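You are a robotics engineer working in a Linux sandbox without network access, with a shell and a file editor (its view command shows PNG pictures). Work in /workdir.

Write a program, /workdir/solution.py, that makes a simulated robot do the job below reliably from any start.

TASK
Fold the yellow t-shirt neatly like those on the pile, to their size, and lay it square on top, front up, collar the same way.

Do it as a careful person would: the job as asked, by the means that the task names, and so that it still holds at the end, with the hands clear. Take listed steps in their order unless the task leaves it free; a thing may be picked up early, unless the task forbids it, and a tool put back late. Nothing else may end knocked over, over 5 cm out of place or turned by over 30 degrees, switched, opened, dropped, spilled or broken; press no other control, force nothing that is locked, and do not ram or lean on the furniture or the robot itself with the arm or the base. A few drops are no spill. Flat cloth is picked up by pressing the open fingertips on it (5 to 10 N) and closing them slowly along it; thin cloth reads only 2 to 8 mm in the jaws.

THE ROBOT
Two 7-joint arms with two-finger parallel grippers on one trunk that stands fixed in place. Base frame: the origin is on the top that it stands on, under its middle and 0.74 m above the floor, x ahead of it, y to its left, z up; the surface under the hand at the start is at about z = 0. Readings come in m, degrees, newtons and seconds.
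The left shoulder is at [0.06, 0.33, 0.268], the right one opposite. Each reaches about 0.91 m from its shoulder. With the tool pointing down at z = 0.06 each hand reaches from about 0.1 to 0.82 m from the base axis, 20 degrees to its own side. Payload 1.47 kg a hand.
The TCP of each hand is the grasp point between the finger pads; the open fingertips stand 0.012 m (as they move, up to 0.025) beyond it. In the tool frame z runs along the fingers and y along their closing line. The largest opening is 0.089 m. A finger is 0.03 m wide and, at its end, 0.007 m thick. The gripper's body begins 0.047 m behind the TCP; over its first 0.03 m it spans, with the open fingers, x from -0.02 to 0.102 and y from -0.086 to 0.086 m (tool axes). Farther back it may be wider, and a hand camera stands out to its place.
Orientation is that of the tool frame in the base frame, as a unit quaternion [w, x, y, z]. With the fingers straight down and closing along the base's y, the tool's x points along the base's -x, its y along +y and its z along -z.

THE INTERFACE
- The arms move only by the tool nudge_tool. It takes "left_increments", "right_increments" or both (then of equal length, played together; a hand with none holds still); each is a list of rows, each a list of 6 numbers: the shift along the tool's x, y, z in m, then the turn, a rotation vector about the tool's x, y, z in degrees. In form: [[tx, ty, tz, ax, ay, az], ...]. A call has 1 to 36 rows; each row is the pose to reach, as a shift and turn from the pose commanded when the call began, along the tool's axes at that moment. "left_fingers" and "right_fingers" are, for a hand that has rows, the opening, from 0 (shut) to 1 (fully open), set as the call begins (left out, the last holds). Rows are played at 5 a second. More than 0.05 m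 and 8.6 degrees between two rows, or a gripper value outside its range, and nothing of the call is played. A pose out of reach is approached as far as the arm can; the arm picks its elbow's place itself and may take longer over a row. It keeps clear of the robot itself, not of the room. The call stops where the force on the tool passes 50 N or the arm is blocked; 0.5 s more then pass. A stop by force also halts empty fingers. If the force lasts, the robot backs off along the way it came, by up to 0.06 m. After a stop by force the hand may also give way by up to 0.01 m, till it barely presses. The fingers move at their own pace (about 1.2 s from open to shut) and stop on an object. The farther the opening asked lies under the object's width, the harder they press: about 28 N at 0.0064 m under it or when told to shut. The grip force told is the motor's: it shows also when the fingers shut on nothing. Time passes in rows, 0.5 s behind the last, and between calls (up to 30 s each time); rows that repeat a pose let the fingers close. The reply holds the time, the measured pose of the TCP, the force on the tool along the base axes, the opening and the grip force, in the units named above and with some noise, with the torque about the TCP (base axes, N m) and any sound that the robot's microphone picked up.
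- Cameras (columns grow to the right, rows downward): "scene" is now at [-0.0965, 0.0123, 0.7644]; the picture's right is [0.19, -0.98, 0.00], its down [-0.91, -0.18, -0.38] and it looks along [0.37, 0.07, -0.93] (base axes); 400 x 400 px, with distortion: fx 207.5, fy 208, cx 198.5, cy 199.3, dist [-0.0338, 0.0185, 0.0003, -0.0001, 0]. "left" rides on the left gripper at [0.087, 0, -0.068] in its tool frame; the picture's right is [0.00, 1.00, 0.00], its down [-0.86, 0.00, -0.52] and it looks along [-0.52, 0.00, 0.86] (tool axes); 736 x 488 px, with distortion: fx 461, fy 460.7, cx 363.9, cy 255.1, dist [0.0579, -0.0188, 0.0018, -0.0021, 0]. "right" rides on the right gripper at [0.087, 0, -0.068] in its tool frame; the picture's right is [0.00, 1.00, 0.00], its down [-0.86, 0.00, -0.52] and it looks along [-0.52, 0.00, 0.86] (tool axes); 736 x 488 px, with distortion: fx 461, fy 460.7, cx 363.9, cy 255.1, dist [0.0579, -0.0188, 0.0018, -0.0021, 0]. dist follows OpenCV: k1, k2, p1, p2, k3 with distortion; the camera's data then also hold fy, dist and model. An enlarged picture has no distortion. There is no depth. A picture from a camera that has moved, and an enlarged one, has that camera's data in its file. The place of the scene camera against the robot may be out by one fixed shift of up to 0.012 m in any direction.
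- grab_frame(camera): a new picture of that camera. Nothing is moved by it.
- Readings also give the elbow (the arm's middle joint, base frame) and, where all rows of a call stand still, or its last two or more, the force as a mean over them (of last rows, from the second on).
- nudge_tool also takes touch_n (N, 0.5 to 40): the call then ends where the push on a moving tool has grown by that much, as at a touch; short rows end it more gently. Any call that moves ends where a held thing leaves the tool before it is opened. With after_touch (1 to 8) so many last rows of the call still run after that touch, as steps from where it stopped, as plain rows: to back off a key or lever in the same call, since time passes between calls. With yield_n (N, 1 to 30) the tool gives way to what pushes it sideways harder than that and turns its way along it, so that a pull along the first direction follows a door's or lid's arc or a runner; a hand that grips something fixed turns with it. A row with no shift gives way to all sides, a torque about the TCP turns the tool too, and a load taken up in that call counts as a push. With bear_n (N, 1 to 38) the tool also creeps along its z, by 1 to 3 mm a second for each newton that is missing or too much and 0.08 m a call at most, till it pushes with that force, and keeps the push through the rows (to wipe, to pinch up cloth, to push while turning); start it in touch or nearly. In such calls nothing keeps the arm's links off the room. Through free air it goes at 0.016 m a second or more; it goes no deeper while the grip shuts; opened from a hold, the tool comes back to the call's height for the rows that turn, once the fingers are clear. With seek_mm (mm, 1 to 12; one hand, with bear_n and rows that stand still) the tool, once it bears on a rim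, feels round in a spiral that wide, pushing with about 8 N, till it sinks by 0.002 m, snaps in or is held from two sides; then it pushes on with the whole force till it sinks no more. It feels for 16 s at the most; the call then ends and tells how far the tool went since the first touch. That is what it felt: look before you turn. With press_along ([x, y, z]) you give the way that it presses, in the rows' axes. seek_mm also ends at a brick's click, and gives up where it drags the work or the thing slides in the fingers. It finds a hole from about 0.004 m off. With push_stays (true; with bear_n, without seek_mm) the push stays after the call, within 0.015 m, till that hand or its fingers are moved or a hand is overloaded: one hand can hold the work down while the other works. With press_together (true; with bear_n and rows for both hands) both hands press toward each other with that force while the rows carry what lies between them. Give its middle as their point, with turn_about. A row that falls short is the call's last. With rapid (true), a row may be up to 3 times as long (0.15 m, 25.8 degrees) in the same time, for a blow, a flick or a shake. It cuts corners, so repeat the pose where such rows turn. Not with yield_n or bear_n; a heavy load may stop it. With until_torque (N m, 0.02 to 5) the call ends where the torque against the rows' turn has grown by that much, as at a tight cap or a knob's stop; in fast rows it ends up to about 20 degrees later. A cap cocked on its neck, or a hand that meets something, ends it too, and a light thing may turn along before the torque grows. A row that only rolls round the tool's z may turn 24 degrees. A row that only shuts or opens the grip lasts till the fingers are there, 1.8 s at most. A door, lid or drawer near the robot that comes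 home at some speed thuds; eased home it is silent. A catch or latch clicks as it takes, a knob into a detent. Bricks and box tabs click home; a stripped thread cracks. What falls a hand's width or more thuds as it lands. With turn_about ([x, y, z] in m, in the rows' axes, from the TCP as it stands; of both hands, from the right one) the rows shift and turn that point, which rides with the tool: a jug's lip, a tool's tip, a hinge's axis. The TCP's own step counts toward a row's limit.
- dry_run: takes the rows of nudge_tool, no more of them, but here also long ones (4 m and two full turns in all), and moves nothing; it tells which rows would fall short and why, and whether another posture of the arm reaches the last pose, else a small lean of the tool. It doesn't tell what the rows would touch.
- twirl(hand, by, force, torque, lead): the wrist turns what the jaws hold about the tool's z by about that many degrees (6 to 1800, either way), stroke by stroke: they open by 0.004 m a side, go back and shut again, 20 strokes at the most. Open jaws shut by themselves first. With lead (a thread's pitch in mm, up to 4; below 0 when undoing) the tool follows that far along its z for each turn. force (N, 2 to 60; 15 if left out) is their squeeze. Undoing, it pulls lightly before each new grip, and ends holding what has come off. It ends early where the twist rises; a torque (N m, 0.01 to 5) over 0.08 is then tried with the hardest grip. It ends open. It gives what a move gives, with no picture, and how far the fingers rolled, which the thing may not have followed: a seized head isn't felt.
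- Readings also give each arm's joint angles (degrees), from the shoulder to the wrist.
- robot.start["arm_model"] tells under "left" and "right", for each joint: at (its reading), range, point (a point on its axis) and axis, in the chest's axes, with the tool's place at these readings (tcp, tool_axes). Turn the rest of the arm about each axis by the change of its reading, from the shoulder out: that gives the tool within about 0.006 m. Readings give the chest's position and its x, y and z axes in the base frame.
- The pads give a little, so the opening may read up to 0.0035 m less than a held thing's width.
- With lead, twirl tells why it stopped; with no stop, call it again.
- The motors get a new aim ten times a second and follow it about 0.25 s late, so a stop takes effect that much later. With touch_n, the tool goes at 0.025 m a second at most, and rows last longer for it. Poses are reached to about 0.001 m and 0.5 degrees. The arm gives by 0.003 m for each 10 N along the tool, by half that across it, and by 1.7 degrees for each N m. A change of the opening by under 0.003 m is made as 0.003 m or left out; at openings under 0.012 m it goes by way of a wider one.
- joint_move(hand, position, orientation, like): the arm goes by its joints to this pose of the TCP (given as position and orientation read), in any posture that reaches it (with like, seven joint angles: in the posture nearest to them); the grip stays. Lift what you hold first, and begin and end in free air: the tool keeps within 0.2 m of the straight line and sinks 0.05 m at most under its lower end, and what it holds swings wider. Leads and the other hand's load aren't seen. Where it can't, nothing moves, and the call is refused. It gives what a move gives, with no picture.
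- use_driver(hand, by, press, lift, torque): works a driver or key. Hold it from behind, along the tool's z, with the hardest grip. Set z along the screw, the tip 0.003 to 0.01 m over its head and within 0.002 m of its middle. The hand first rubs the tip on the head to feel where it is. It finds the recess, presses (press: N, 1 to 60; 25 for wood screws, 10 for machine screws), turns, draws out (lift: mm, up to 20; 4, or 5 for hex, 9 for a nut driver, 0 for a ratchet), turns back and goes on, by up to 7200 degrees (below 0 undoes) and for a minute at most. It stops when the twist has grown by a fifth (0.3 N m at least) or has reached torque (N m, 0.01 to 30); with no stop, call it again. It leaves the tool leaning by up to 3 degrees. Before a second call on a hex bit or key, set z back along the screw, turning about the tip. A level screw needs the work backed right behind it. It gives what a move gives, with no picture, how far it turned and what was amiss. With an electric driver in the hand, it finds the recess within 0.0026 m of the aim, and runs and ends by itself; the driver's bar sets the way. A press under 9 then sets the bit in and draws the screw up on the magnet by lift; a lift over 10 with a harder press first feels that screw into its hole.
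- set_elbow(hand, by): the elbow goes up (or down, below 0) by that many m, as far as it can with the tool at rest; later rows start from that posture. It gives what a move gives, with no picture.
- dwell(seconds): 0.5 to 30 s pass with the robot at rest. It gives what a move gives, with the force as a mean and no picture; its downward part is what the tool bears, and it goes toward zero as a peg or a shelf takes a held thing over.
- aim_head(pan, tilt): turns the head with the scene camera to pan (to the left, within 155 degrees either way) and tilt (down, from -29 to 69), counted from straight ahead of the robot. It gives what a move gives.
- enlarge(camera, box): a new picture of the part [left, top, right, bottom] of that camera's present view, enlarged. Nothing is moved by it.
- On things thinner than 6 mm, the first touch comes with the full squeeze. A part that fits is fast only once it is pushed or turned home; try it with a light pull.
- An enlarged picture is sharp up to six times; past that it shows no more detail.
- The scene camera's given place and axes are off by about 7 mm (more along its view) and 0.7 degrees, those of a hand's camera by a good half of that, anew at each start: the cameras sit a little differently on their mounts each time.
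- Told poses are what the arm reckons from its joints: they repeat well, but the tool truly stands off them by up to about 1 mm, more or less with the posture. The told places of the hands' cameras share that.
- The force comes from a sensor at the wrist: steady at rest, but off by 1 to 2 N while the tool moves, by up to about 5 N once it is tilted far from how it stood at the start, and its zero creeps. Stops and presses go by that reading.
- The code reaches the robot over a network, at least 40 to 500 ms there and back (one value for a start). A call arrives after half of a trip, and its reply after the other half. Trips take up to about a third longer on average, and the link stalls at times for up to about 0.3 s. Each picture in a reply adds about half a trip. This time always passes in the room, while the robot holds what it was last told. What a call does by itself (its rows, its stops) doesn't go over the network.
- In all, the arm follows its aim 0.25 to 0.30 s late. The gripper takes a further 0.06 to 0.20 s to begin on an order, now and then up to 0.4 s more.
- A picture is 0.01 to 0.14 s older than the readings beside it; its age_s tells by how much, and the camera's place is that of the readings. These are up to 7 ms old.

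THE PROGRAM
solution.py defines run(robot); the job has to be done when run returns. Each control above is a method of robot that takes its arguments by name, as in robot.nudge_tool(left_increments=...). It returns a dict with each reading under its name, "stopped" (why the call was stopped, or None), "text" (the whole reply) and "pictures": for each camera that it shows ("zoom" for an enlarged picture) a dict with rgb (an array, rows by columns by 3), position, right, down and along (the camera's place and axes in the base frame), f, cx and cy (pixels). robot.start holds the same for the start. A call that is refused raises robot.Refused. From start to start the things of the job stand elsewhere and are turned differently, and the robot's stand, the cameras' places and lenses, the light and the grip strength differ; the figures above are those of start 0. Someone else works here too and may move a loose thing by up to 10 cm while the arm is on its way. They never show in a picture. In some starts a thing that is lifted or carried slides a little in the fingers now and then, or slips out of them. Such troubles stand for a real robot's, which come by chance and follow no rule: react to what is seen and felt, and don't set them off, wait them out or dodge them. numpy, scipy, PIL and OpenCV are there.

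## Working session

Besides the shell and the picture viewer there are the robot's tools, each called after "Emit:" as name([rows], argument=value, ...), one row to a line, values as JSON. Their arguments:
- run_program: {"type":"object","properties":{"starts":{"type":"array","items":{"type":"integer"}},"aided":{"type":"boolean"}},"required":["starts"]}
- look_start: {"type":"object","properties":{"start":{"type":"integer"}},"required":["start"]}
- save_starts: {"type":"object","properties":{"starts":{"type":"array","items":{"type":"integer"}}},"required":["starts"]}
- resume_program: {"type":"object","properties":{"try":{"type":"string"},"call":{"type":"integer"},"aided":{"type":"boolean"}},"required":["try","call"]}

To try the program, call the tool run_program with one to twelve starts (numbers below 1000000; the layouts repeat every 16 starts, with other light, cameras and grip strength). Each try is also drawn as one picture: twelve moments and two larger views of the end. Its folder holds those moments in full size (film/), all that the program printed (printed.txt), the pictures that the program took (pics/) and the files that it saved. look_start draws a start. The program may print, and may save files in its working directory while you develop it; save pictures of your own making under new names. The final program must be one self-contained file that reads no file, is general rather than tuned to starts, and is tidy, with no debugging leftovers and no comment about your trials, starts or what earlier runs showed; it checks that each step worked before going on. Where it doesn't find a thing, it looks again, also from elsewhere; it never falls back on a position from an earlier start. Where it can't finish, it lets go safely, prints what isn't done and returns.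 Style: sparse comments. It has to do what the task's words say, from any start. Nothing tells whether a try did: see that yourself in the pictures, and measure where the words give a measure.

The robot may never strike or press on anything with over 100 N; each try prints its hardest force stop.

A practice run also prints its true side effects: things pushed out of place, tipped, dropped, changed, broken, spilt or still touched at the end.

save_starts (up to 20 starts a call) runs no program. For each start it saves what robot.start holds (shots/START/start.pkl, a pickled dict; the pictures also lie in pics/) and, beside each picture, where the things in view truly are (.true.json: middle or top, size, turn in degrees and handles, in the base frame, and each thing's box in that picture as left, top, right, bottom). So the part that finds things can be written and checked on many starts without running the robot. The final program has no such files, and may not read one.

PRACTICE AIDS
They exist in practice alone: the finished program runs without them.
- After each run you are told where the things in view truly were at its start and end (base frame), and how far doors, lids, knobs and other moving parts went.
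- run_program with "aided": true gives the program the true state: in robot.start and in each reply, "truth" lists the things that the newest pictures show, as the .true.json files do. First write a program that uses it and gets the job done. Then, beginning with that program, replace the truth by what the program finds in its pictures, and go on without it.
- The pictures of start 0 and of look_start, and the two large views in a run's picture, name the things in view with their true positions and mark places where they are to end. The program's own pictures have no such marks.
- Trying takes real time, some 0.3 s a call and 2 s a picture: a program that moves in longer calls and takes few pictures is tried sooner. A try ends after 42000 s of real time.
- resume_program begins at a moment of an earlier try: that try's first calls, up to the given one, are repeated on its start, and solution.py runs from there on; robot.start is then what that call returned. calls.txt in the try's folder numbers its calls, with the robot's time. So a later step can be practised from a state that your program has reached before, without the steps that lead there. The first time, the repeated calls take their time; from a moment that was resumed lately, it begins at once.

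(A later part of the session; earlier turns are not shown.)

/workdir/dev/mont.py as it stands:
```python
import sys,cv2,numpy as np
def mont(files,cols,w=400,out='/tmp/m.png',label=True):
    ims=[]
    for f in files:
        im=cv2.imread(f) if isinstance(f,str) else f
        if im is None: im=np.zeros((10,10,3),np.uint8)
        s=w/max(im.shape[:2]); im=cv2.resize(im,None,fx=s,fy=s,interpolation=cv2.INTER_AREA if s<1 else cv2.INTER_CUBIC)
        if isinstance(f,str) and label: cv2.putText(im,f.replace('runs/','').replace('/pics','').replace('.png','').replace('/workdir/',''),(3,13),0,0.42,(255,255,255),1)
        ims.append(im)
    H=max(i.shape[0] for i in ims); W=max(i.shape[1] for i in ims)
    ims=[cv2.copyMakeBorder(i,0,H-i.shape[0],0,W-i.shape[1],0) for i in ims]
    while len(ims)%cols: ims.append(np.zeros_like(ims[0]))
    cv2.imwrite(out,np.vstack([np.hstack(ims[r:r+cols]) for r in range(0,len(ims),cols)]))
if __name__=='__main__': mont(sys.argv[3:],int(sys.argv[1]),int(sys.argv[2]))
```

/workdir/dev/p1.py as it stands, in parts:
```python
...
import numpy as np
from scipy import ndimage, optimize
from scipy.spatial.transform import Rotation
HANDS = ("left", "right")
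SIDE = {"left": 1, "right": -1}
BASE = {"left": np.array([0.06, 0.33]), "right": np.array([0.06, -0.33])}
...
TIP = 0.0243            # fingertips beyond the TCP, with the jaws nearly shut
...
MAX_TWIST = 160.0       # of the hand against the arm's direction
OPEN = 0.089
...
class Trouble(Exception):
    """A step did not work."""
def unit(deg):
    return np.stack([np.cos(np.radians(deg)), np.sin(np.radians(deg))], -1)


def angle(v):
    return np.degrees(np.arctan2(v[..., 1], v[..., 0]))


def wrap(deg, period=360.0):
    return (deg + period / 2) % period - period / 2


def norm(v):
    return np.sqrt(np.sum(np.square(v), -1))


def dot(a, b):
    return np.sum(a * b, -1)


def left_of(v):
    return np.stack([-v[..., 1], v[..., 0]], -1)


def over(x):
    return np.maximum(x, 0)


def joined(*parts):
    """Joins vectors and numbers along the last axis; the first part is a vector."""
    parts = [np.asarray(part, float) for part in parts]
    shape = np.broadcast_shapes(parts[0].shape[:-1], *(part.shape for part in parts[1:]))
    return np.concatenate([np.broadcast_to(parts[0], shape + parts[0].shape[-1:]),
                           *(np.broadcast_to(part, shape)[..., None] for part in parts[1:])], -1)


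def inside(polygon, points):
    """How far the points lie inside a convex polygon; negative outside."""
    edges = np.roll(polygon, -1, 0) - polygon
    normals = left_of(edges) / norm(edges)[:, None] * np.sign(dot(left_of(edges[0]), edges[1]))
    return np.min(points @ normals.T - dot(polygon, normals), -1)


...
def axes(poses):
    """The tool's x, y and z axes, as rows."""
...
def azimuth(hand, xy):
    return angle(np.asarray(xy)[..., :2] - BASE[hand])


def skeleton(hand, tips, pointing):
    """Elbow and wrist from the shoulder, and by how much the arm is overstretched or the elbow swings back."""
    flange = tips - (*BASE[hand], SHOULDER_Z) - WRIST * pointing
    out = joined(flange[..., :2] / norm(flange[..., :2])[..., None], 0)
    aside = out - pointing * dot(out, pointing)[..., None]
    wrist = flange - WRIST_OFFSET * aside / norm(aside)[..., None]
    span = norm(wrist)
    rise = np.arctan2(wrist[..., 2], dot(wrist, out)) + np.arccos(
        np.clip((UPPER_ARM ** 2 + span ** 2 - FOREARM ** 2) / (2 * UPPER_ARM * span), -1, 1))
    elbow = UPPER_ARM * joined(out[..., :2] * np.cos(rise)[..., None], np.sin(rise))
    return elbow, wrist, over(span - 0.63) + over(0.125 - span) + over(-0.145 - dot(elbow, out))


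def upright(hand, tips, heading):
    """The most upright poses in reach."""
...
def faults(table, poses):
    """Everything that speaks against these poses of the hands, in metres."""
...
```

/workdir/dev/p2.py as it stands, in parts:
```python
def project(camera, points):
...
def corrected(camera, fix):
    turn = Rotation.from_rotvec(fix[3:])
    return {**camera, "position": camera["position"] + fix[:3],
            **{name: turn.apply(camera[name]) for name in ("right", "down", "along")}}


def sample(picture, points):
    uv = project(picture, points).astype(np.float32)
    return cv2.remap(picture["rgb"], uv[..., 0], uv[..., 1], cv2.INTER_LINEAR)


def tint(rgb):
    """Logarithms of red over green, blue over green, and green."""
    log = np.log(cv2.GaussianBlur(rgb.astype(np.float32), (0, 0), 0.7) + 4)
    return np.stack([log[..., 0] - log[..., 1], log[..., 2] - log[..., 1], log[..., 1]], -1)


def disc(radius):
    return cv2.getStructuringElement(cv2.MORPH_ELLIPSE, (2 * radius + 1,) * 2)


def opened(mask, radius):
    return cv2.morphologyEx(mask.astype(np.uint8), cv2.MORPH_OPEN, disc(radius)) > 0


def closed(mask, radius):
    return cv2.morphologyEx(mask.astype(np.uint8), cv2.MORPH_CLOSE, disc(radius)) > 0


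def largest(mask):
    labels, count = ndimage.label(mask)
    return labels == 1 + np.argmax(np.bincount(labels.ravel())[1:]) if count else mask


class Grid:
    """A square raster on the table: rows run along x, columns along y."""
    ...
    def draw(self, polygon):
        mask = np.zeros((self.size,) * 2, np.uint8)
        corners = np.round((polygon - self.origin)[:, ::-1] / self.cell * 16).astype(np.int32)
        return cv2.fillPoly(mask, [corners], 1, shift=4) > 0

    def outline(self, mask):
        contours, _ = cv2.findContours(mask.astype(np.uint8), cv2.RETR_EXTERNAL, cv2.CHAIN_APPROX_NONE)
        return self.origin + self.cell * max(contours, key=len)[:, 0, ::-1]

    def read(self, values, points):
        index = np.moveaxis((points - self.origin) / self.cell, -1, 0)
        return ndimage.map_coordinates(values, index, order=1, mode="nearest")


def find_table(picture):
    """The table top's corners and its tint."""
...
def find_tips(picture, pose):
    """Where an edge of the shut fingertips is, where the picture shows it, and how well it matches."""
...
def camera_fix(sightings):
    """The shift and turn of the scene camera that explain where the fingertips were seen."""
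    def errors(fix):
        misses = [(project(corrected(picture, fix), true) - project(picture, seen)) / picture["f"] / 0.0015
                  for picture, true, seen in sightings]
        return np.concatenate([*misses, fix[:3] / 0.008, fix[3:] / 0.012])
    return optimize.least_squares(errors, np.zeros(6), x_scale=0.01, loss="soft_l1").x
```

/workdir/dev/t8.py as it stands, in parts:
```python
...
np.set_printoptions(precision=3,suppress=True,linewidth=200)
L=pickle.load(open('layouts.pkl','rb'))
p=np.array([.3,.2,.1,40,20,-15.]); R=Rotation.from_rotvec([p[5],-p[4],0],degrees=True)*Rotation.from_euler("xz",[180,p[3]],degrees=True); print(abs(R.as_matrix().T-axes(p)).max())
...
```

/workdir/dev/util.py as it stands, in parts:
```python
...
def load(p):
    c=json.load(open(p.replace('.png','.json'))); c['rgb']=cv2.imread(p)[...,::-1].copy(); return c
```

View /tmp/m.png

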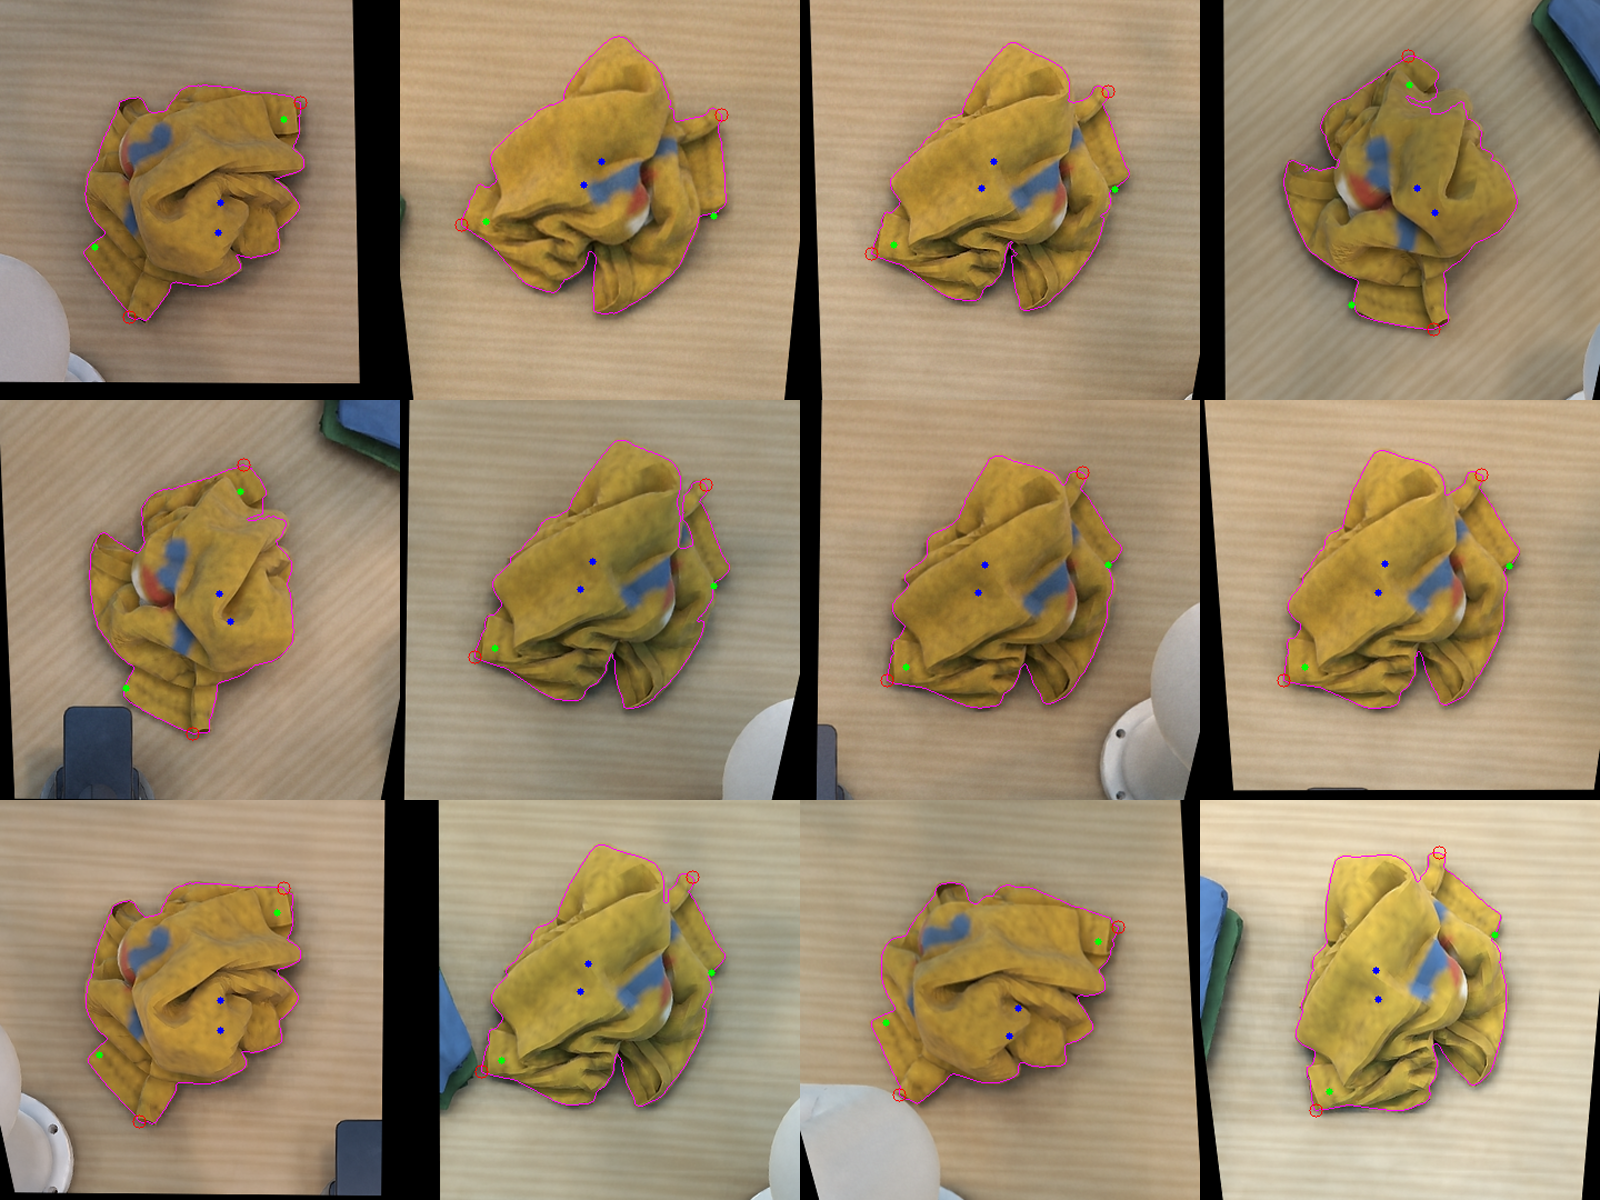

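```bash
cd /workdir/dev; cat > t10.py <<'EOF'
import pickle
exec(open('p1.py').read()+open('p2.py').read())
from mont import mont
ims=[]
for n in [0,2,6,8,14,15]:
    D=pickle.load(open(f'../runs/008_start{n}/data.pkl','rb'))
    obs=[(z,*find_tips(z,p)) for p,z in D['tips']]
    fix=camera_fix([o[:3] for o in obs if o[3]>0.85])
    tb,wood=find_table(D['scene']); Y=D['truth']['yellow']
    g=Grid(Y['centre'][:2],0.18,0.001)
    im=sample(corrected(D['yellow'],fix),joined(g.xy,0.004)); t=tint(im)-wood
    m=ndimage.binary_fill_holes(largest(opened((t[...,1]<-0.28)&(t[...,0]>-0.1),2)))
    o=g.outline(m); f=lambda p:tuple(np.int32(np.round((np.array(p[:2])-g.origin)/g.cell))[::-1].tolist())
    for h in D['hand']:
        v=sample(h,joined(g.xy,0.004))[...,::-1].copy()
        for p in o: v[f(p)[::-1]]=(255,0,255)
        ims.append(v[::-1,::-1].copy())
        t=tint(sample(h,joined(g.xy,0.004))); w=np.median(t[~m],0); print(n,h['position'],w.round(2),(np.median(t[m],0)-w).round(2))
    T=D['truth']['blue']; g=Grid(T['centre'][:2],0.18,0.001)
    v=sample(corrected(D['blue'],fix),joined(g.xy,0.036)); t=tint(v)-wood; v=v[...,::-1].copy()
    for k,col in(('blue',(0,0,255)),('green',(0,255,0))):
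        T=D['truth'][k];e=unit(T['yaw']+90); box=np.array([T['centre'][:2]+a*.1145*e+b*.0945*left_of(e) for a,b in((1,1),(1,-1),(-1,-1),(-1,1))])
        cv2.polylines(v,[np.array([f(p) for p in box])],True,col)
    ims.append(v[::-1,::-1].copy())
    e=unit(D['truth']['blue']['yaw']+90);c=np.array(D['truth']['blue']['centre'][:2])
    print('   tints along',[g.read(t[...,i],np.array([c+s*e+0.01*left_of(e) for s in(-.09,-.06,-.04,-.01,.06)])).round(2).tolist() for i in range(3)])
mont(ims,6,320)
EOF
python3 t10.py
```

```text
0 [0.3372 0.1227 0.3946] [ 0.13 -0.15  4.96] [ 0.09 -0.6  -0.22]
0 [0.3385 0.2622 0.3943] [ 0.13 -0.15  5.03] [ 0.09 -0.57 -0.26]
   tints along [[-0.4399999976158142, 0.23000000417232513, -0.10000000149011612, -0.14000000059604645, -0.4300000071525574], [0.5199999809265137, 0.41999998688697815, 0.38999998569488525, 0.23000000417232513, 0.5099999904632568], [-0.5099999904632568, -0.7099999785423279, -0.27000001072883606, 0.10999999940395355, -0.4699999988079071]]
2 [ 0.4563 -0.0673  0.394 ] [ 0.1  -0.2   5.03] [ 0.1  -0.53 -0.14]
2 [0.4536 0.0731 0.3945] [ 0.11 -0.2   4.99] [ 0.1  -0.59 -0.12]
   tints along [[-0.4099999964237213, 0.5600000023841858, -0.12999999523162842, -0.20999999344348907, -0.4399999976158142], [0.49000000953674316, 0.23000000417232513, 0.23000000417232513, 0.3199999928474426, 0.5199999809265137], [-0.41999998688697815, -0.7200000286102295, 0.12999999523162842, -0.10999999940395355, -0.6399999856948853]]
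6 [ 0.3763 -0.2156  0.3936] [ 0.15 -0.2   4.88] [ 0.11 -0.63 -0.14]
6 [ 0.3752 -0.0765  0.3936] [ 0.14 -0.2   4.81] [ 0.12 -0.64 -0.18]
   tints along [[-0.41999998688697815, 0.03999999910593033, -0.019999999552965164, -0.1899999976158142, -0.3799999952316284], [0.5199999809265137, 0.4399999976158142, 0.4300000071525574, 0.30000001192092896, 0.5099999904632568], [-0.38999998569488525, -0.5, -0.36000001430511475, 0.029999999329447746, -0.41999998688697815]]
8 [ 0.3416 -0.2234  0.2569] [0.   0.   1.39] [0. 0. 0.]
8 [ 0.3781 -0.1493  0.3683] [ 0.06 -0.13  5.07] [ 0.1  -0.57 -0.17]
   tints along [[-0.44999998807907104, 0.6100000143051147, -0.10999999940395355, -0.18000000715255737, -0.4099999964237213], [0.5099999904632568, 0.20999999344348907, 0.20000000298023224, 0.2800000011920929, 0.5199999809265137], [-0.3400000035762787, -0.6600000262260437, 0.2800000011920929, 0.10000000149011612, -0.550000011920929]]
14 [ 0.3433 -0.207   0.2711] [ 0.04 -0.12  4.8 ] [ 0.1  -0.39  0.01]
14 [ 0.3647 -0.1069  0.3681] [ 0.08 -0.15  5.08] [ 0.09 -0.57 -0.16]
   tints along [[-0.44999998807907104, 0.6000000238418579, -0.10999999940395355, -0.12999999523162842, -0.46000000834465027], [0.5099999904632568, 0.2199999988079071, 0.1899999976158142, 0.20999999344348907, 0.5400000214576721], [-0.3700000047683716, -0.6800000071525574, 0.30000001192092896, 0.2800000011920929, -0.46000000834465027]]
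15 [0.3731 0.1884 0.3941] [ 0.06 -0.15  5.06] [ 0.09 -0.61 -0.18]
15 [0.3715 0.329  0.3938] [ 0.06 -0.15  5.07] [ 0.08 -0.57 -0.25]
   tints along [[-0.41999998688697815, 0.05999999865889549, -0.07000000029802322, -0.12999999523162842, -0.41999998688697815], [0.5199999809265137, 0.46000000834465027, 0.4099999964237213, 0.20999999344348907, 0.5299999713897705], [-0.3799999952316284, -0.550000011920929, -0.23999999463558197, 0.25, -0.38999998569488525]]
```

View /tmp/m.png

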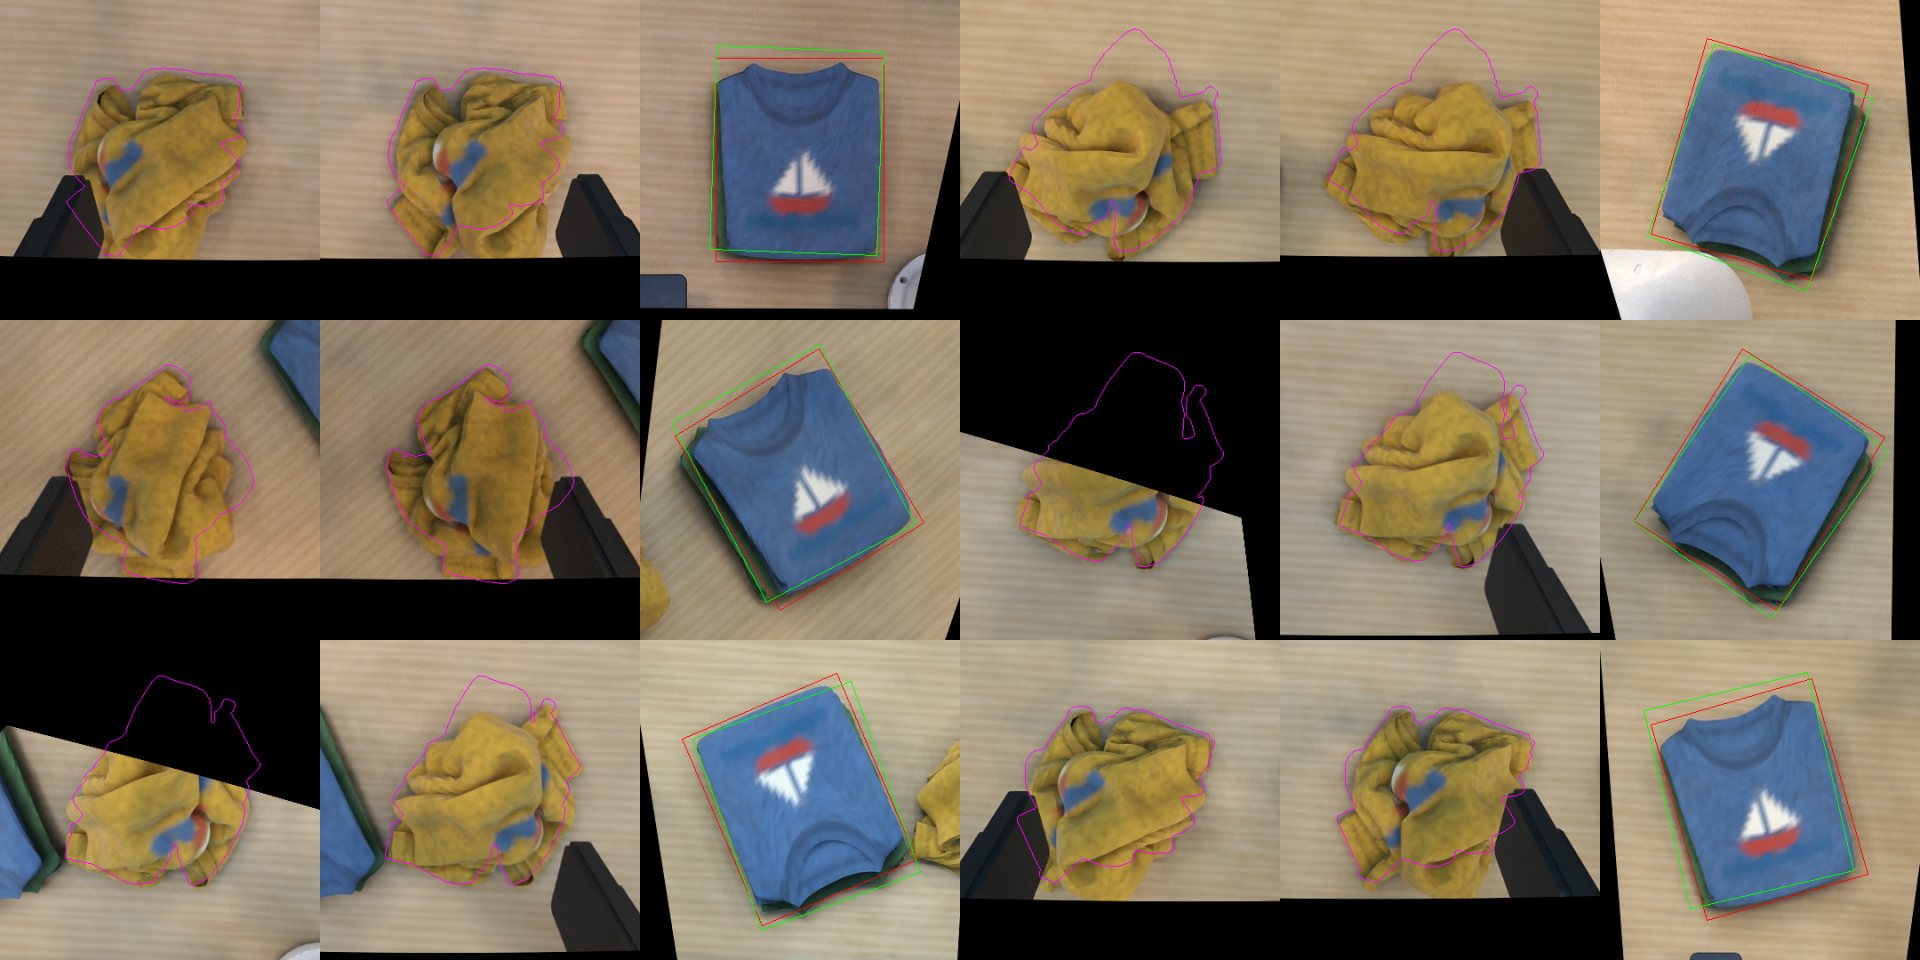

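```bash
cd /workdir; grep -h -A0 "stopped\|look" runs/008_start{8,14}/log.txt | cut -c1-200; grep -A2 "look" runs/008_start8/log.txt | cut -c1-150; sed -n 1,22p runs/006_start1/printed.txt | cut -c1-220
```

```text
look t=17.3 real=52 stopped in row 5 (right hand): the arm was blocked (upper arm on something outside); the commanded pose is now
--
look t=20.1 real=61 stopped in row 6 (right hand): the arm was blocked (upper arm on something outside); the commanded pose is now
--
look t=19.4 real=55 stopped in row 6 (right hand): the arm was blocked; the commanded pose is now the measured one
--
look t=22.7 real=64 stopped in row 6 (right hand): the arm was blocked (upper arm on something outside); the commanded pose is now
look t=17.3 real=52 stopped in row 5 (right hand): the arm was blocked (upper arm on something outside); the commanded pose is now
   l 0.256 0.186 0.193 h7 l(-15,-8) F[0.0, -0.2, 0.2] w0.0888 g0 q[15, -37, 6, 150, 16, 78, 22]
   r 0.253 -0.185 0.176 h-18 l(-4,8) F[0.0, 0.5, 0.3] w0.0888 g0 q[14, -48, 11, 159, 18, 70, 33]
look t=20.1 real=61 stopped in row 6 (right hand): the arm was blocked (upper arm on something outside); the commanded pose is now
   l 0.344 0.259 0.296 h-23 l(-3,-2) F[0.1, -0.2, -0.1] w0.0888 g0 q[16, -34, -3, 132, 0, 84, -8]
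   r 0.336 -0.141 0.250 h-3 l(23,2) F[0.5, 0.3, 0.0] w0.0888 g0 q[18, -50, 21, 154, 5, 53, 35]
wall 17:55:33
dir 133.42263343259992 {'left': array([0.21455838, 0.08874484]), 'right': array([ 0.3392903 , -0.04305113])} {'left': np.float64(92.64536371200143), 'right': np.float64(-46.57736656740008)}
down t=12.8 real=67 None 
   l [0.214, 0.089, 0.03, 92.593, 0.079, 0.083] F[-0.4, 0.5, 2.3] w0.0449 g0.1 q[-5, -18, 72, 163, 40, 28, 121] 
   r [0.339, -0.043, 0.03, -46.412, 0.256, 0.015] F[0.0, 0.4, 0.9] w0.0456 g0.6 q[0, 14, 44, 143, -21, 28, 107]
bear t=14.2 real=145 None 
   l [0.215, 0.088, 0.028, 92.593, 0.245, -0.075] F[-0.9, 1.3, 5.8] w0.0452 g0.4 q[-6, -18, 73, 163, 40, 27, 121] 
   r [0.34, -0.043, 0.028, -46.412, 0.256, 0.015] F[-1.0, 0.3, 5.5] w0.0456 g0.6 q[0, 14, 43, 142, -21, 28, 108]
shut t=16.8 real=313 None 
   l [0.216, 0.087, 0.03, 92.676, 0.415, -0.396] F[-0.3, 0.1, 6.6] w0.0080 g20.7 q[-5, -18, 72, 163, 40, 27, 121] 
   r [0.341, -0.043, 0.029, -46.156, 0.09, 0.211] F[0.2, 1.1, 5.1] w0.0041 g28.0 q[0, 14, 43, 142, -21, 28, 107]
lifted t=19.8 real=470 None 
   l [0.359, 0.112, 0.5, 79.127, -0.223, -0.63] F[-0.6, -19.0, -0.7] w0.0077 g20.3 q[-5, -14, 31, 83, 8, 108, 107] 
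   r [0.356, -0.27, 0.498, -79.699, -0.073, 0.807] F[0.4, 19.4, -0.4] w0.0032 g27.8 q[-16, -25, 16, 94, 8, 110, 81]
 {'name': 'yellow t-shirt', 'centre': [0.367, -0.07, 0.414], 'corners': [[0.405, -0.259, 0.455], [0.363, 0.133, 0.473], [0.356, 0.133, 0.467], [0.36, -0.288, 0.47]], 'top_z': 0.494, 'own_corners': [[0.431, -0.12, 0.243],
taut t=21.3 real=529 stopped in row 1 (left hand): the force on the tool changed by as much as was asked; the commanded pose now lies on the row's line, as far along as the tool got 
   l [0.362, 0.123, 0.499, 79.45, -0.353, -0.293] F[-0.6, 0.0, 0.3] w0.0003 g0.0 q[-6, -14, 30, 83, 8, 109, 105] 
   r [0.357, -0.281, 0.499, -79.861, -0.074, -0.088] F[0.4, 0.2, -0.7] w0.0032 g27.7 q[-16, -25, 16, 93, 7, 110, 80]
 {'name': 'yellow t-shirt', 'centre': [0.346, -0.299, 0.291], 'corners': [[0.45, -0.367, 0.197], [0.329, -0.229, 0.295], [0.252, -0.276, 0.167], [0.368, -0.463, 0.219]], 'top_z': 0.49, 'own_corners': [[0.429, -0.384, 0.2
laid t=23.5 real=598 stopped in row 8 (right hand): the arm was blocked (upper arm on something outside); the commanded pose is now the measured one 
   l [0.242, 0.115, 0.408, 80.506, -0.256, 0.835] F[-0.9, -0.7, 1.6] w0.0003 g0.1 q[0, -42, 28, 116, 18, 102, 105] 
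   r [0.244, -0.277, 0.405, -80.506, -1.817, 0.337] F[0.3, 0.0, -0.7] w0.0032 g28.2 q[-13, -52, 12, 125, 10, 107, 77]
```

```bash
cd /workdir/dev; sed -i 's/over(-0.145 - dot/over(-0.135 - dot/' p1.py
cat >> p1.py <<'EOF'


def eased(table, wished, still, level):
    """Bends the headings and leans of the paths as far as their faults demand.

    The hands in still stand where they are. With level, the fingertips end at one height.
    """
    hands, start = list(wished), np.stack(list(wished.values()), 1)
    count, size = len(start), 3 * len(hands)

    def poses(bend):
        bent = start + np.concatenate([0 * bend, bend], -1)
        return {hand: bent[..., k, :] for k, hand in enumerate(hands)}

    def errors(bend):
        paths = poses(bend)
        rest = {hand: np.broadcast_to(pose, bend.shape[:-2] + (6,)) for hand, pose in still.items()}
        tilts = [dot(path[..., 4:], left_of(unit(path[..., 3]))) for path in paths.values()]
        return joined(1000 * faults(table, {**paths, **rest}), *(5 * level * (np.arange(count) == count - 1) * t for t in tilts))

    if abs(errors(np.zeros((count, len(hands), 3)))).max() < 1:
        return wished
    smooth = np.kron(np.vstack([0.1 * np.eye(count), 0.4 * (np.eye(count) - np.eye(count, k=-1))]), np.eye(size))

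    def residuals(x):
        return np.concatenate([errors(x.reshape(count, -1, 3)).ravel(), smooth @ x])

    def slopes(x):
        tries = errors(x.reshape(count, -1, 3) + 0.2 * np.eye(size + 1, size).reshape(size + 1, 1, -1, 3))
        return np.vstack([linalg.block_diag(*np.moveaxis(tries[:-1] - tries[-1], 0, -1) / 0.2), smooth])

    best = optimize.least_squares(residuals, np.zeros(count * size), slopes, x_scale=10, ftol=2e-3, max_nfev=30)
    return poses(best.x.reshape(count, -1, 3))


def stepped(now, goals, step, turn):
    """Cuts the hands' ways from now through their goals into rows of limited size."""
    keys = np.stack([np.vstack([now[hand], *way]) for hand, way in goals.items()], 1)
    rows = []
    for a, b in zip(keys, keys[1:]):
        tilt = np.radians(np.maximum(norm(a[:, 4:]), norm(b[:, 4:])))
        swing = norm((b - a)[:, 3:]) * np.sqrt(1 + np.sin(tilt / 2))
        count = max(1, int(np.ceil(max(norm((b - a)[:, :3]).max() / step, swing.max() / turn))))
        rows += list(np.linspace(a, b, count + 1)[1:])
    return dict(zip(goals, np.moveaxis(rows, 1, 0)))


class Arms:
    """Moves the two hands through poses in the base frame."""

    def __init__(self, robot, table):
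        self.robot = robot
        self.table = table
        self.state = robot.start

    def call(self, name, **args):
        reply = getattr(self.robot, name)(**args)
        if "left_position" in reply:
            self.state = reply
        return reply

    def frame(self, hand):
        w, x, y, z = self.state[hand + "_orientation"]
        return np.array(self.state[hand + "_position"]), Rotation.from_quat([x, y, z, w])

    def pose(self, hand):
        tcp, turn = self.frame(hand)
        axis = turn.apply([0, 0, 1])
        lean = axis[:2] / max(norm(axis[:2]), 1e-9) * np.degrees(np.arccos(np.clip(-axis[2], -1, 1)))
        erect = Rotation.from_rotvec([-lean[1], lean[0], 0], degrees=True) * turn
        rough = azimuth(hand, tcp) + SIDE[hand] * self.state[hand + "_joint angles"][6]
        heading = rough + wrap(angle(erect.apply([1, 0, 0])) - rough)
        return np.array([*(tcp + TIP * axis), heading, *lean])

    def width(self, hand):
        return self.state[hand + "_width"]

    def force(self, hand):
        return np.array(self.state[hand + "_force"])

    def play(self, paths, opening=None, **options):
        """Runs one pose a row. Returns why the robot stopped, or None."""
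        for first in range(0, max(map(len, paths.values())), 36):
            args = dict(options)
            for hand, path in paths.items():
                tcp, turn = self.frame(hand)
                path = path[first:first + 36]
                frames = axes(path)
                shifts = turn.inv().apply(path[:, :3] - TIP * frames[:, 2] - tcp)
                turns = (turn.inv() * Rotation.from_matrix(frames.transpose(0, 2, 1))).as_rotvec(degrees=True)
                args[hand + "_increments"] = np.hstack([shifts, turns]).tolist()
                if opening is not None:
                    args[hand + "_fingers"] = opening / OPEN
            stopped = self.call("nudge_tool", **args)["stopped"]
            if stopped:
                return stopped
        return None

    def move(self, goals, opening=None, step=0.045, level=False, **options):
        """Takes each hand through its list of poses, in step with the other."""
        now = {hand: self.pose(hand) for hand in HANDS}
        still = {hand: now[hand] for hand in HANDS if hand not in goals}
        paths = eased(self.table, stepped(now, goals, step, 6.5), still, level)
        return self.play(stepped(now, paths, 0.046, 8.2), opening, **options)

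    def stay(self, hands, rows, opening=None, **options):
        for hand in hands:
            options[hand + "_increments"] = [[0.0] * 6] * rows
            if opening is not None:
                options[hand + "_fingers"] = opening / OPEN
        return self.call("nudge_tool", **options)["stopped"]
EOF
sed -i 's/from scipy import ndimage, optimize/from scipy import linalg, ndimage, optimize/' p1.py
cat > p3.py <<'EOF'


PILE_TOP = 0.042
# Half of the flat shirt's outline: across from its middle line, and down from its neck.
HALF_SHIRT = np.array([(0.054, 0), (0.128, 0.06), (0.23, 0.13), (0.18, 0.205), (0.15, 0.18), (0.15, 0.42)])
SHIRT = np.vstack([HALF_SHIRT, HALF_SHIRT[::-1] * (-1, 1)])
LENGTH = 0.42
SQUARE = np.array([(1, 1), (1, -1), (-1, -1), (-1, 1)])


class Frame:
    """Places on a shirt: across to the left of its collar's direction, and down from its neck."""

    def __init__(self, neck, heading):
        self.neck, self.heading = np.asarray(neck, float), heading
        self.up = unit(heading)
        self.across = left_of(self.up)

    def at(self, across, down):
        return self.neck + np.asarray(across)[..., None] * self.across - np.asarray(down)[..., None] * self.up

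    def local(self, points):
        return dot(points - self.neck, self.across), dot(self.neck - points, self.up)


class Pile(Frame):
    def __init__(self, neck, heading, width, length):
        super().__init__(neck, heading)
        self.width, self.length = width, length
        self.corners = self.at(SQUARE[:, 0] * width / 2, (1 + SQUARE[:, 1]) * length / 2)


class Cloth:
    """The yellow shirt as seen from above."""

    def __init__(self, grid, mask, colour):
        self.grid, self.mask, self.colour = grid, mask, colour
        self.points = grid.xy[mask]
        self.outline = grid.outline(mask)
        self.centre = self.points.mean(0)
        self.area = len(self.points) * grid.cell ** 2

    def inward(self, point, reach=0.03):
        way = self.points[norm(self.points - point) < reach].mean(0) - point
        return way / norm(way)

    def farthest(self, way):
        return self.outline[np.argmax(self.outline @ way)]

    def ends(self):
        rim = self.outline[::2]
        return rim[list(np.unravel_index(np.argmax(norm(rim[:, None] - rim)), (len(rim),) * 2))]


def yellow(colour):
    return (colour[..., 1] < -0.28) & (colour[..., 0] > -0.1)


def blue(colour):
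    return (colour[..., 1] > 0.35) & (colour[..., 0] < -0.25) & (colour[..., 1] + 0.35 * colour[..., 0] > 0.2)


def red(colour):
    return colour[..., 0] > 0.4


def white(colour):
    return (colour[..., 1] > 0.1) & (colour[..., 2] > 0.05) & (colour[..., 0] > -0.22)


class Eyes:
    """Finds the table, the pile and the shirt with the scene camera."""

    def __init__(self, arms):
        self.arms = arms
        self.fix = np.zeros(6)
        self.scene = self.wood = None

    def look(self):
        self.scene = corrected(self.arms.call("grab_frame", camera="scene")["pictures"]["scene"], self.fix)

    def zoom(self, points):
        uv = project(self.scene, points)
        limit = np.array(self.scene["rgb"].shape[1::-1]) - 1
        half = np.clip(np.ptp(uv, axis=0).max() / 2, 33, limit.min() / 2)
        middle = np.clip((uv.min(0) + uv.max(0)) / 2, half, limit - half)
        box = [int(v) for v in (*(middle - half), *(middle + half))]
        return corrected(self.arms.call("enlarge", camera="scene", box=box)["pictures"]["zoom"], self.fix)

    def colours(self, picture, grid, z):
        return tint(sample(picture, joined(grid.xy, z))) - self.wood

    def close_up(self, test, z):
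        """A fine raster round the largest patch on the table that passes the test, and its colours."""
        coarse = Grid(self.arms.table.mean(0), 0.8, 0.005)
        patch = largest(opened(test(self.colours(self.scene, coarse, z)) & coarse.draw(self.arms.table), 1))
        if patch.sum() * coarse.cell ** 2 < 0.008:
            raise Trouble(f"the {test.__name__} shirt is not in sight")
        low, high = coarse.xy[patch].min(0) - 0.04, coarse.xy[patch].max(0) + 0.04
        grid = Grid((low + high) / 2, max(high - low) / 2, 0.0015)
        hull = coarse.outline(cv2.dilate(patch.astype(np.uint8), disc(8)))
        return grid, self.colours(self.zoom(joined(hull, z)), grid, z)

    def pile(self):
        grid, colour = self.close_up(blue, PILE_TOP - 0.006)
        top = ndimage.binary_fill_holes(largest(opened(blue(colour), 2)))
        inner = cv2.erode(top.astype(np.uint8), disc(10)) > 0
        sails, hull = opened(white(colour) & inner, 1), opened(red(colour) & inner, 1)
        if not (sails.any() and hull.any()):
            raise Trouble("the front of the pile's top shirt is hidden")
        rough = angle(grid.xy[sails].mean(0) - grid.xy[hull].mean(0))
        rim = grid.outline(top)

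        def box(heading):
            across, down = Frame((0, 0), heading).local(rim)
            return np.percentile(across, [4, 96]), np.percentile(down, [0.5, 96])

        heading = min(rough + np.arange(-15, 15, 0.5), key=lambda h: np.prod(np.ptp(box(h), axis=1)))
        across, down = box(heading)
        return Pile(Frame((0, 0), heading).at(across.mean(), down[0]), wrap(heading), np.ptp(across), np.ptp(down))

    def cloth(self, z=0.004):
        grid, colour = self.close_up(yellow, z)
        mask = opened(yellow(colour) & grid.draw(self.arms.table), 1)
        return Cloth(grid, ndimage.binary_fill_holes(largest(closed(mask, 3))), colour)

    def carved(self, cloth, hand):
        """Takes away what the hand's camera shows to be bare table, so that raised folds do not widen the outline."""
        rgb = sample(self.arms.call("grab_frame", camera=hand)["pictures"][hand], joined(cloth.grid.xy, 0.004))
        colour, lit = tint(rgb), rgb.max(-1) > 50
        if (lit & ~cloth.mask).sum() < 1000:
            return cloth
        colour -= np.median(colour[lit & ~cloth.mask], 0)
        bare = lit & np.all(abs(colour - (0, 0, -0.25)) < (0.12, 0.2, 0.5), -1)
        bare = cv2.erode(largest(opened(bare, 2)).astype(np.uint8), disc(2)) > 0
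        return Cloth(cloth.grid, largest(opened(cloth.mask & ~bare, 2)), cloth.colour)


def pair(middle, turn, width, z):
    """Fingertips of both hands. At a turn of 0 the left hand is straight to the left of the right one."""
    return {hand: joined(middle + SIDE[hand] * width / 2 * unit(turn + 90), z) for hand in HANDS}


def turn_of(tips):
    return wrap(angle(tips["left"] - tips["right"]) - 90)


def within_twist(hand, tips, heading):
    way = azimuth(hand, tips)
    return way + np.clip(heading - way, -MAX_TWIST, MAX_TWIST)


def awkward(table, tips, pinch=False):
    """How hard it is to have the fingertips there, in metres."""
    poses = {hand: upright(hand, at, azimuth(hand, at)) for hand, at in tips.items()}
    lean = sum(norm(pose[..., 4:]) for pose in poses.values())
    cost = faults(table, poses).sum(-1)
    for hand, pose in poses.items():
        wish = turn_of(tips) + 90 * SIDE[hand] if len(tips) == 2 else pose[..., 3] - 90 * SIDE[hand]
        pose[..., 3] = within_twist(hand, pose, wish)
    return np.minimum(cost, faults(table, poses).sum(-1)) + (8e-4 if pinch else 1e-4) * lean


def crowding(table, pile, points):
    """How far cloth at these points would come too near the table's edge, the pile or the robot."""
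    posts = np.array([BASE["left"], BASE["right"], (0.02, 0)])
    room = np.minimum(inside(table, points), -inside(pile.corners, points) - 0.01)
    room = np.minimum(room, norm(points[..., None, :] - posts).min(-1) - 0.07).min(-1)
    return 2 * over(0.012 - room) + 0.15 * over(0.05 - room)


def placements(table, pile, footprint):
    """Frames in which the footprint (across, down) fits on the table, and their crowding."""
    x, y, heading = np.mgrid[0:0.8:0.02, -0.7:0.71:0.02, -180:180:10].reshape(3, -1)
    keep = inside(table, joined(x[:, None], y)) > -0.05
    neck, heading = joined(x[:, None], y)[keep], heading[keep]
    cost = crowding(table, pile, Frame(neck[:, None], heading[:, None]).at(*footprint.T))
    best = np.argsort(cost)[:max(np.sum(cost < 0.02), 300)]
    return Frame(neck[best], heading[best]), cost[best]


def thickened(polygon, count=4):
    return np.concatenate([*np.linspace(polygon, np.roll(polygon, -1, 0), count, endpoint=False), [polygon.mean(0)]])


def both_hands(frame, facing, across, down, z):
    return {hand: joined(frame.at(facing * SIDE[hand] * across, down), z) for hand in HANDS}


def either_way(table, *keys):
    """The cost of taking two points through these places, with the better choice of hands."""
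    return np.minimum(*(sum(awkward(table, dict(zip(hands, key)), k == 0) for k, key in enumerate(keys))
                        for hands in (HANDS, HANDS[::-1])))


def plan_folding(table, pile, facing):
    """Where to spread the shirt. With a facing of 1, the left hand works on the side to the left of the collar."""
    frame, cost = placements(table, pile, thickened(SHIRT))
    keep = abs(wrap(frame.heading + 90 * (facing - 1))) <= 120
    frame, cost = Frame(frame.neck[keep], frame.heading[keep]), cost[keep]
    for across, down, z, pinch in ((0.13, 0, 0.4, False), (0.13, 0.4, 0.01, False), (0.075, 0.04, 0, True)):
        cost = cost + awkward(table, both_hands(frame, facing, across, down, z), pinch)
    best = np.argsort(cost)[:1500]
    frame, cost = Frame(frame.neck[best], frame.heading[best]), cost[best]
    for side in (1, -1):
        start, end = ([joined(frame.at(side * across, down), 0.005) for across, down in key]
                      for key in (((0.2, 0.16), (0.135, 0.4)), ((-0.01, 0.16), (0.055, 0.4))))
        single = sum(np.minimum(*(awkward(table, {hand: a}, True) + awkward(table, {hand: b}) for hand in HANDS))
                     for a, b in zip(start, end))
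        cost = cost + np.minimum(either_way(table, start, end), single + 0.03)
    best = np.argmin(cost)
    return Frame(frame.neck[best], frame.heading[best]), cost[best]


def plan_drape(table, pile, width, drop):
    """Where to lay cloth that hangs from both hands so that its free corners can be picked up next.

    The frame's neck is where the hands end, and its heading is the way they travel.
    """
    footprint = np.array([(width / 2, -0.02), (0.16, drop), (-0.16, drop), (-width / 2, -0.02)])
    frame, crowded = placements(table, pile, thickened(footprint))
    choices = []
    for facing in (1, -1):
        keep = abs(wrap(frame.heading + 90 * (facing - 1))) <= 70
        part, cost = Frame(frame.neck[keep], frame.heading[keep]), crowded[keep]
        for across, down, z, pinch in ((width / 2, 0, 0.01, False), (width / 2, drop + DRAG, drop, False), (0.14, drop - 0.02, 0, True)):
            cost = cost + awkward(table, both_hands(part, facing, across, down, z), pinch)
        if keep.any():
            best = np.argmin(cost)
            choices.append((Frame(part.neck[best], part.heading[best]), facing, cost[best]))
    return min(choices, key=lambda choice: choice[2])


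DRAG = 0.05
EOF
cat > t11.py <<'EOF'
import pickle,time
exec(open('p1.py').read()+open('p2.py').read()+open('p3.py').read())
from mont import mont
np.set_printoptions(precision=3,suppress=True,linewidth=200)
L=pickle.load(open('layouts.pkl','rb')); ims=[]
for n,l in L.items():
    pile=Pile(l['pile']+0.111*unit(l['p']),l['p'],0.18,0.222); facing=1 if abs(l['p'])>90 else -1
    t=time.time(); F,c=plan_folding(l['table'],pile,facing); t1=time.time(); G,f,c2=plan_drape(l['table'],pile,0.42,0.28); t2=time.time()
    sides=[]
    for side in (1,-1):
        start, end = ([joined(F.at(side * across, down), 0.005) for across, down in key] for key in (((0.2, 0.16), (0.135, 0.4)), ((-0.01, 0.16), (0.055, 0.4))))
        sides.append(float(either_way(l['table'],start,end)))
    print(n,F.neck,F.heading,'cost %.3f crowd %.3f'%(c,crowding(l['table'],pile,F.at(*thickened(SHIRT).T))),np.array([awkward(l['table'],both_hands(F,facing,*k[:3]),k[3]) for k in ((0.13, 0, 0.4, False), (0.13, 0.4, 0.01, False), (0.075, 0.04, 0, True))]),np.array(sides),'| drape',G.neck,G.heading,f,'%.3f'%c2,'t %.1f %.1f'%(t1-t,t2-t1))
    im=np.full((330,420,3),255,np.uint8); f_=lambda p:np.int32(np.stack([210-p[...,1]*260,240-p[...,0]*260],-1))
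    cv2.polylines(im,[f_(l['table'])],True,(0,0,0)); cv2.fillPoly(im,[f_(pile.corners)],(255,120,0)); cv2.fillPoly(im,[f_(F.at(*SHIRT.T))],(0,200,220))
    cv2.polylines(im,[f_(G.at(*np.array([(.21,0),(.15,.28),(-.15,.28),(-.21,0)]).T))],True,(0,0,255))
    for b in BASE.values(): cv2.circle(im,tuple(f_(b).tolist()),17,(0,0,0))
    cv2.circle(im,tuple(f_(np.zeros(2)).tolist()),13,(0,0,0)); cv2.putText(im,str(n),(5,20),0,.6,(0,0,0)); ims.append(im)
mont(ims,4,400)
EOF
python3 t11.py
```

```text
0 [0.3  0.02] -120.0 cost 0.004 crowd 0.000 [0.    0.004 0.   ] [0. 0.] | drape [0.5  0.24] -20.0 1 0.000 t 4.5 1.8
1 [ 0.54 -0.14] -20.0 cost 0.001 crowd 0.000 [0.001 0.    0.   ] [0. 0.] | drape [ 0.24 -0.22] -180.0 -1 0.000 t 3.9 1.6
2 [ 0.54 -0.16] -20.0 cost 0.002 crowd 0.000 [0.001 0.    0.   ] [0. 0.] | drape [ 0.2  -0.22] -170.0 -1 0.000 t 3.7 1.1
3 [ 0.52 -0.18] -20.0 cost 0.005 crowd 0.003 [0.002 0.001 0.   ] [0. 0.] | drape [ 0.22 -0.28] -180.0 -1 0.000 t 3.7 1.2
4 [ 0.54 -0.14] -20.0 cost 0.001 crowd 0.000 [0.001 0.    0.   ] [0. 0.] | drape [ 0.24 -0.22] -180.0 -1 0.000 t 4.1 1.3
5 [0.58 0.  ] 0.0 cost 0.000 crowd 0.000 [0. 0. 0.] [0. 0.] | drape [ 0.2  -0.22] -170.0 -1 0.000 t 4.2 1.5
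6 [ 0.2  -0.14] -130.0 cost 0.001 crowd 0.001 [0. 0. 0.] [0. 0.] | drape [0.5  0.08] 40.0 1 0.000 t 2.7 1.1
7 [ 0.18 -0.12] -130.0 cost 0.006 crowd 0.005 [0. 0. 0.] [0. 0.] | drape [0.42 0.18] 40.0 1 0.002 t 2.1 0.9
8 [ 0.62 -0.22] 0.0 cost 0.015 crowd 0.003 [0.01  0.001 0.   ] [0.    0.001] | drape [ 0.52 -0.36] 10.0 1 0.000 t 4.1 1.5
9 [ 0.3  -0.42] -20.0 cost 0.037 crowd 0.004 [0.002 0.    0.   ] [0.01 0.02] | drape [ 0.2 -0.3] -180.0 -1 0.000 t 3.5 1.1
10 [ 0.5  -0.18] -20.0 cost 0.008 crowd 0.004 [0.003 0.001 0.   ] [0. 0.] | drape [ 0.18 -0.28] -180.0 -1 0.002 t 3.5 1.0
11 [ 0.52 -0.04] 0.0 cost 0.006 crowd 0.005 [0.    0.001 0.   ] [0. 0.] | drape [ 0.18 -0.04] -180.0 -1 0.002 t 3.6 1.2
12 [0.26 0.04] 20.0 cost 0.013 crowd 0.005 [0.001 0.001 0.   ] [0.001 0.005] | drape [ 0.12 -0.28] 0.0 1 0.006 t 3.0 0.9
13 [0.3  0.02] -120.0 cost 0.004 crowd 0.000 [0.    0.004 0.   ] [0. 0.] | drape [0.52 0.14] -30.0 1 0.000 t 4.3 1.8
14 [ 0.42 -0.16] -60.0 cost 0.007 crowd 0.006 [0.001 0.    0.   ] [0. 0.] | drape [ 0.5  -0.34] 10.0 1 0.000 t 3.9 1.3
15 [0.26 0.14] -140.0 cost 0.025 crowd 0.008 [0.002 0.005 0.   ] [0.001 0.01 ] | drape [0.6  0.32] -10.0 1 0.000 t 4.4 1.9
```

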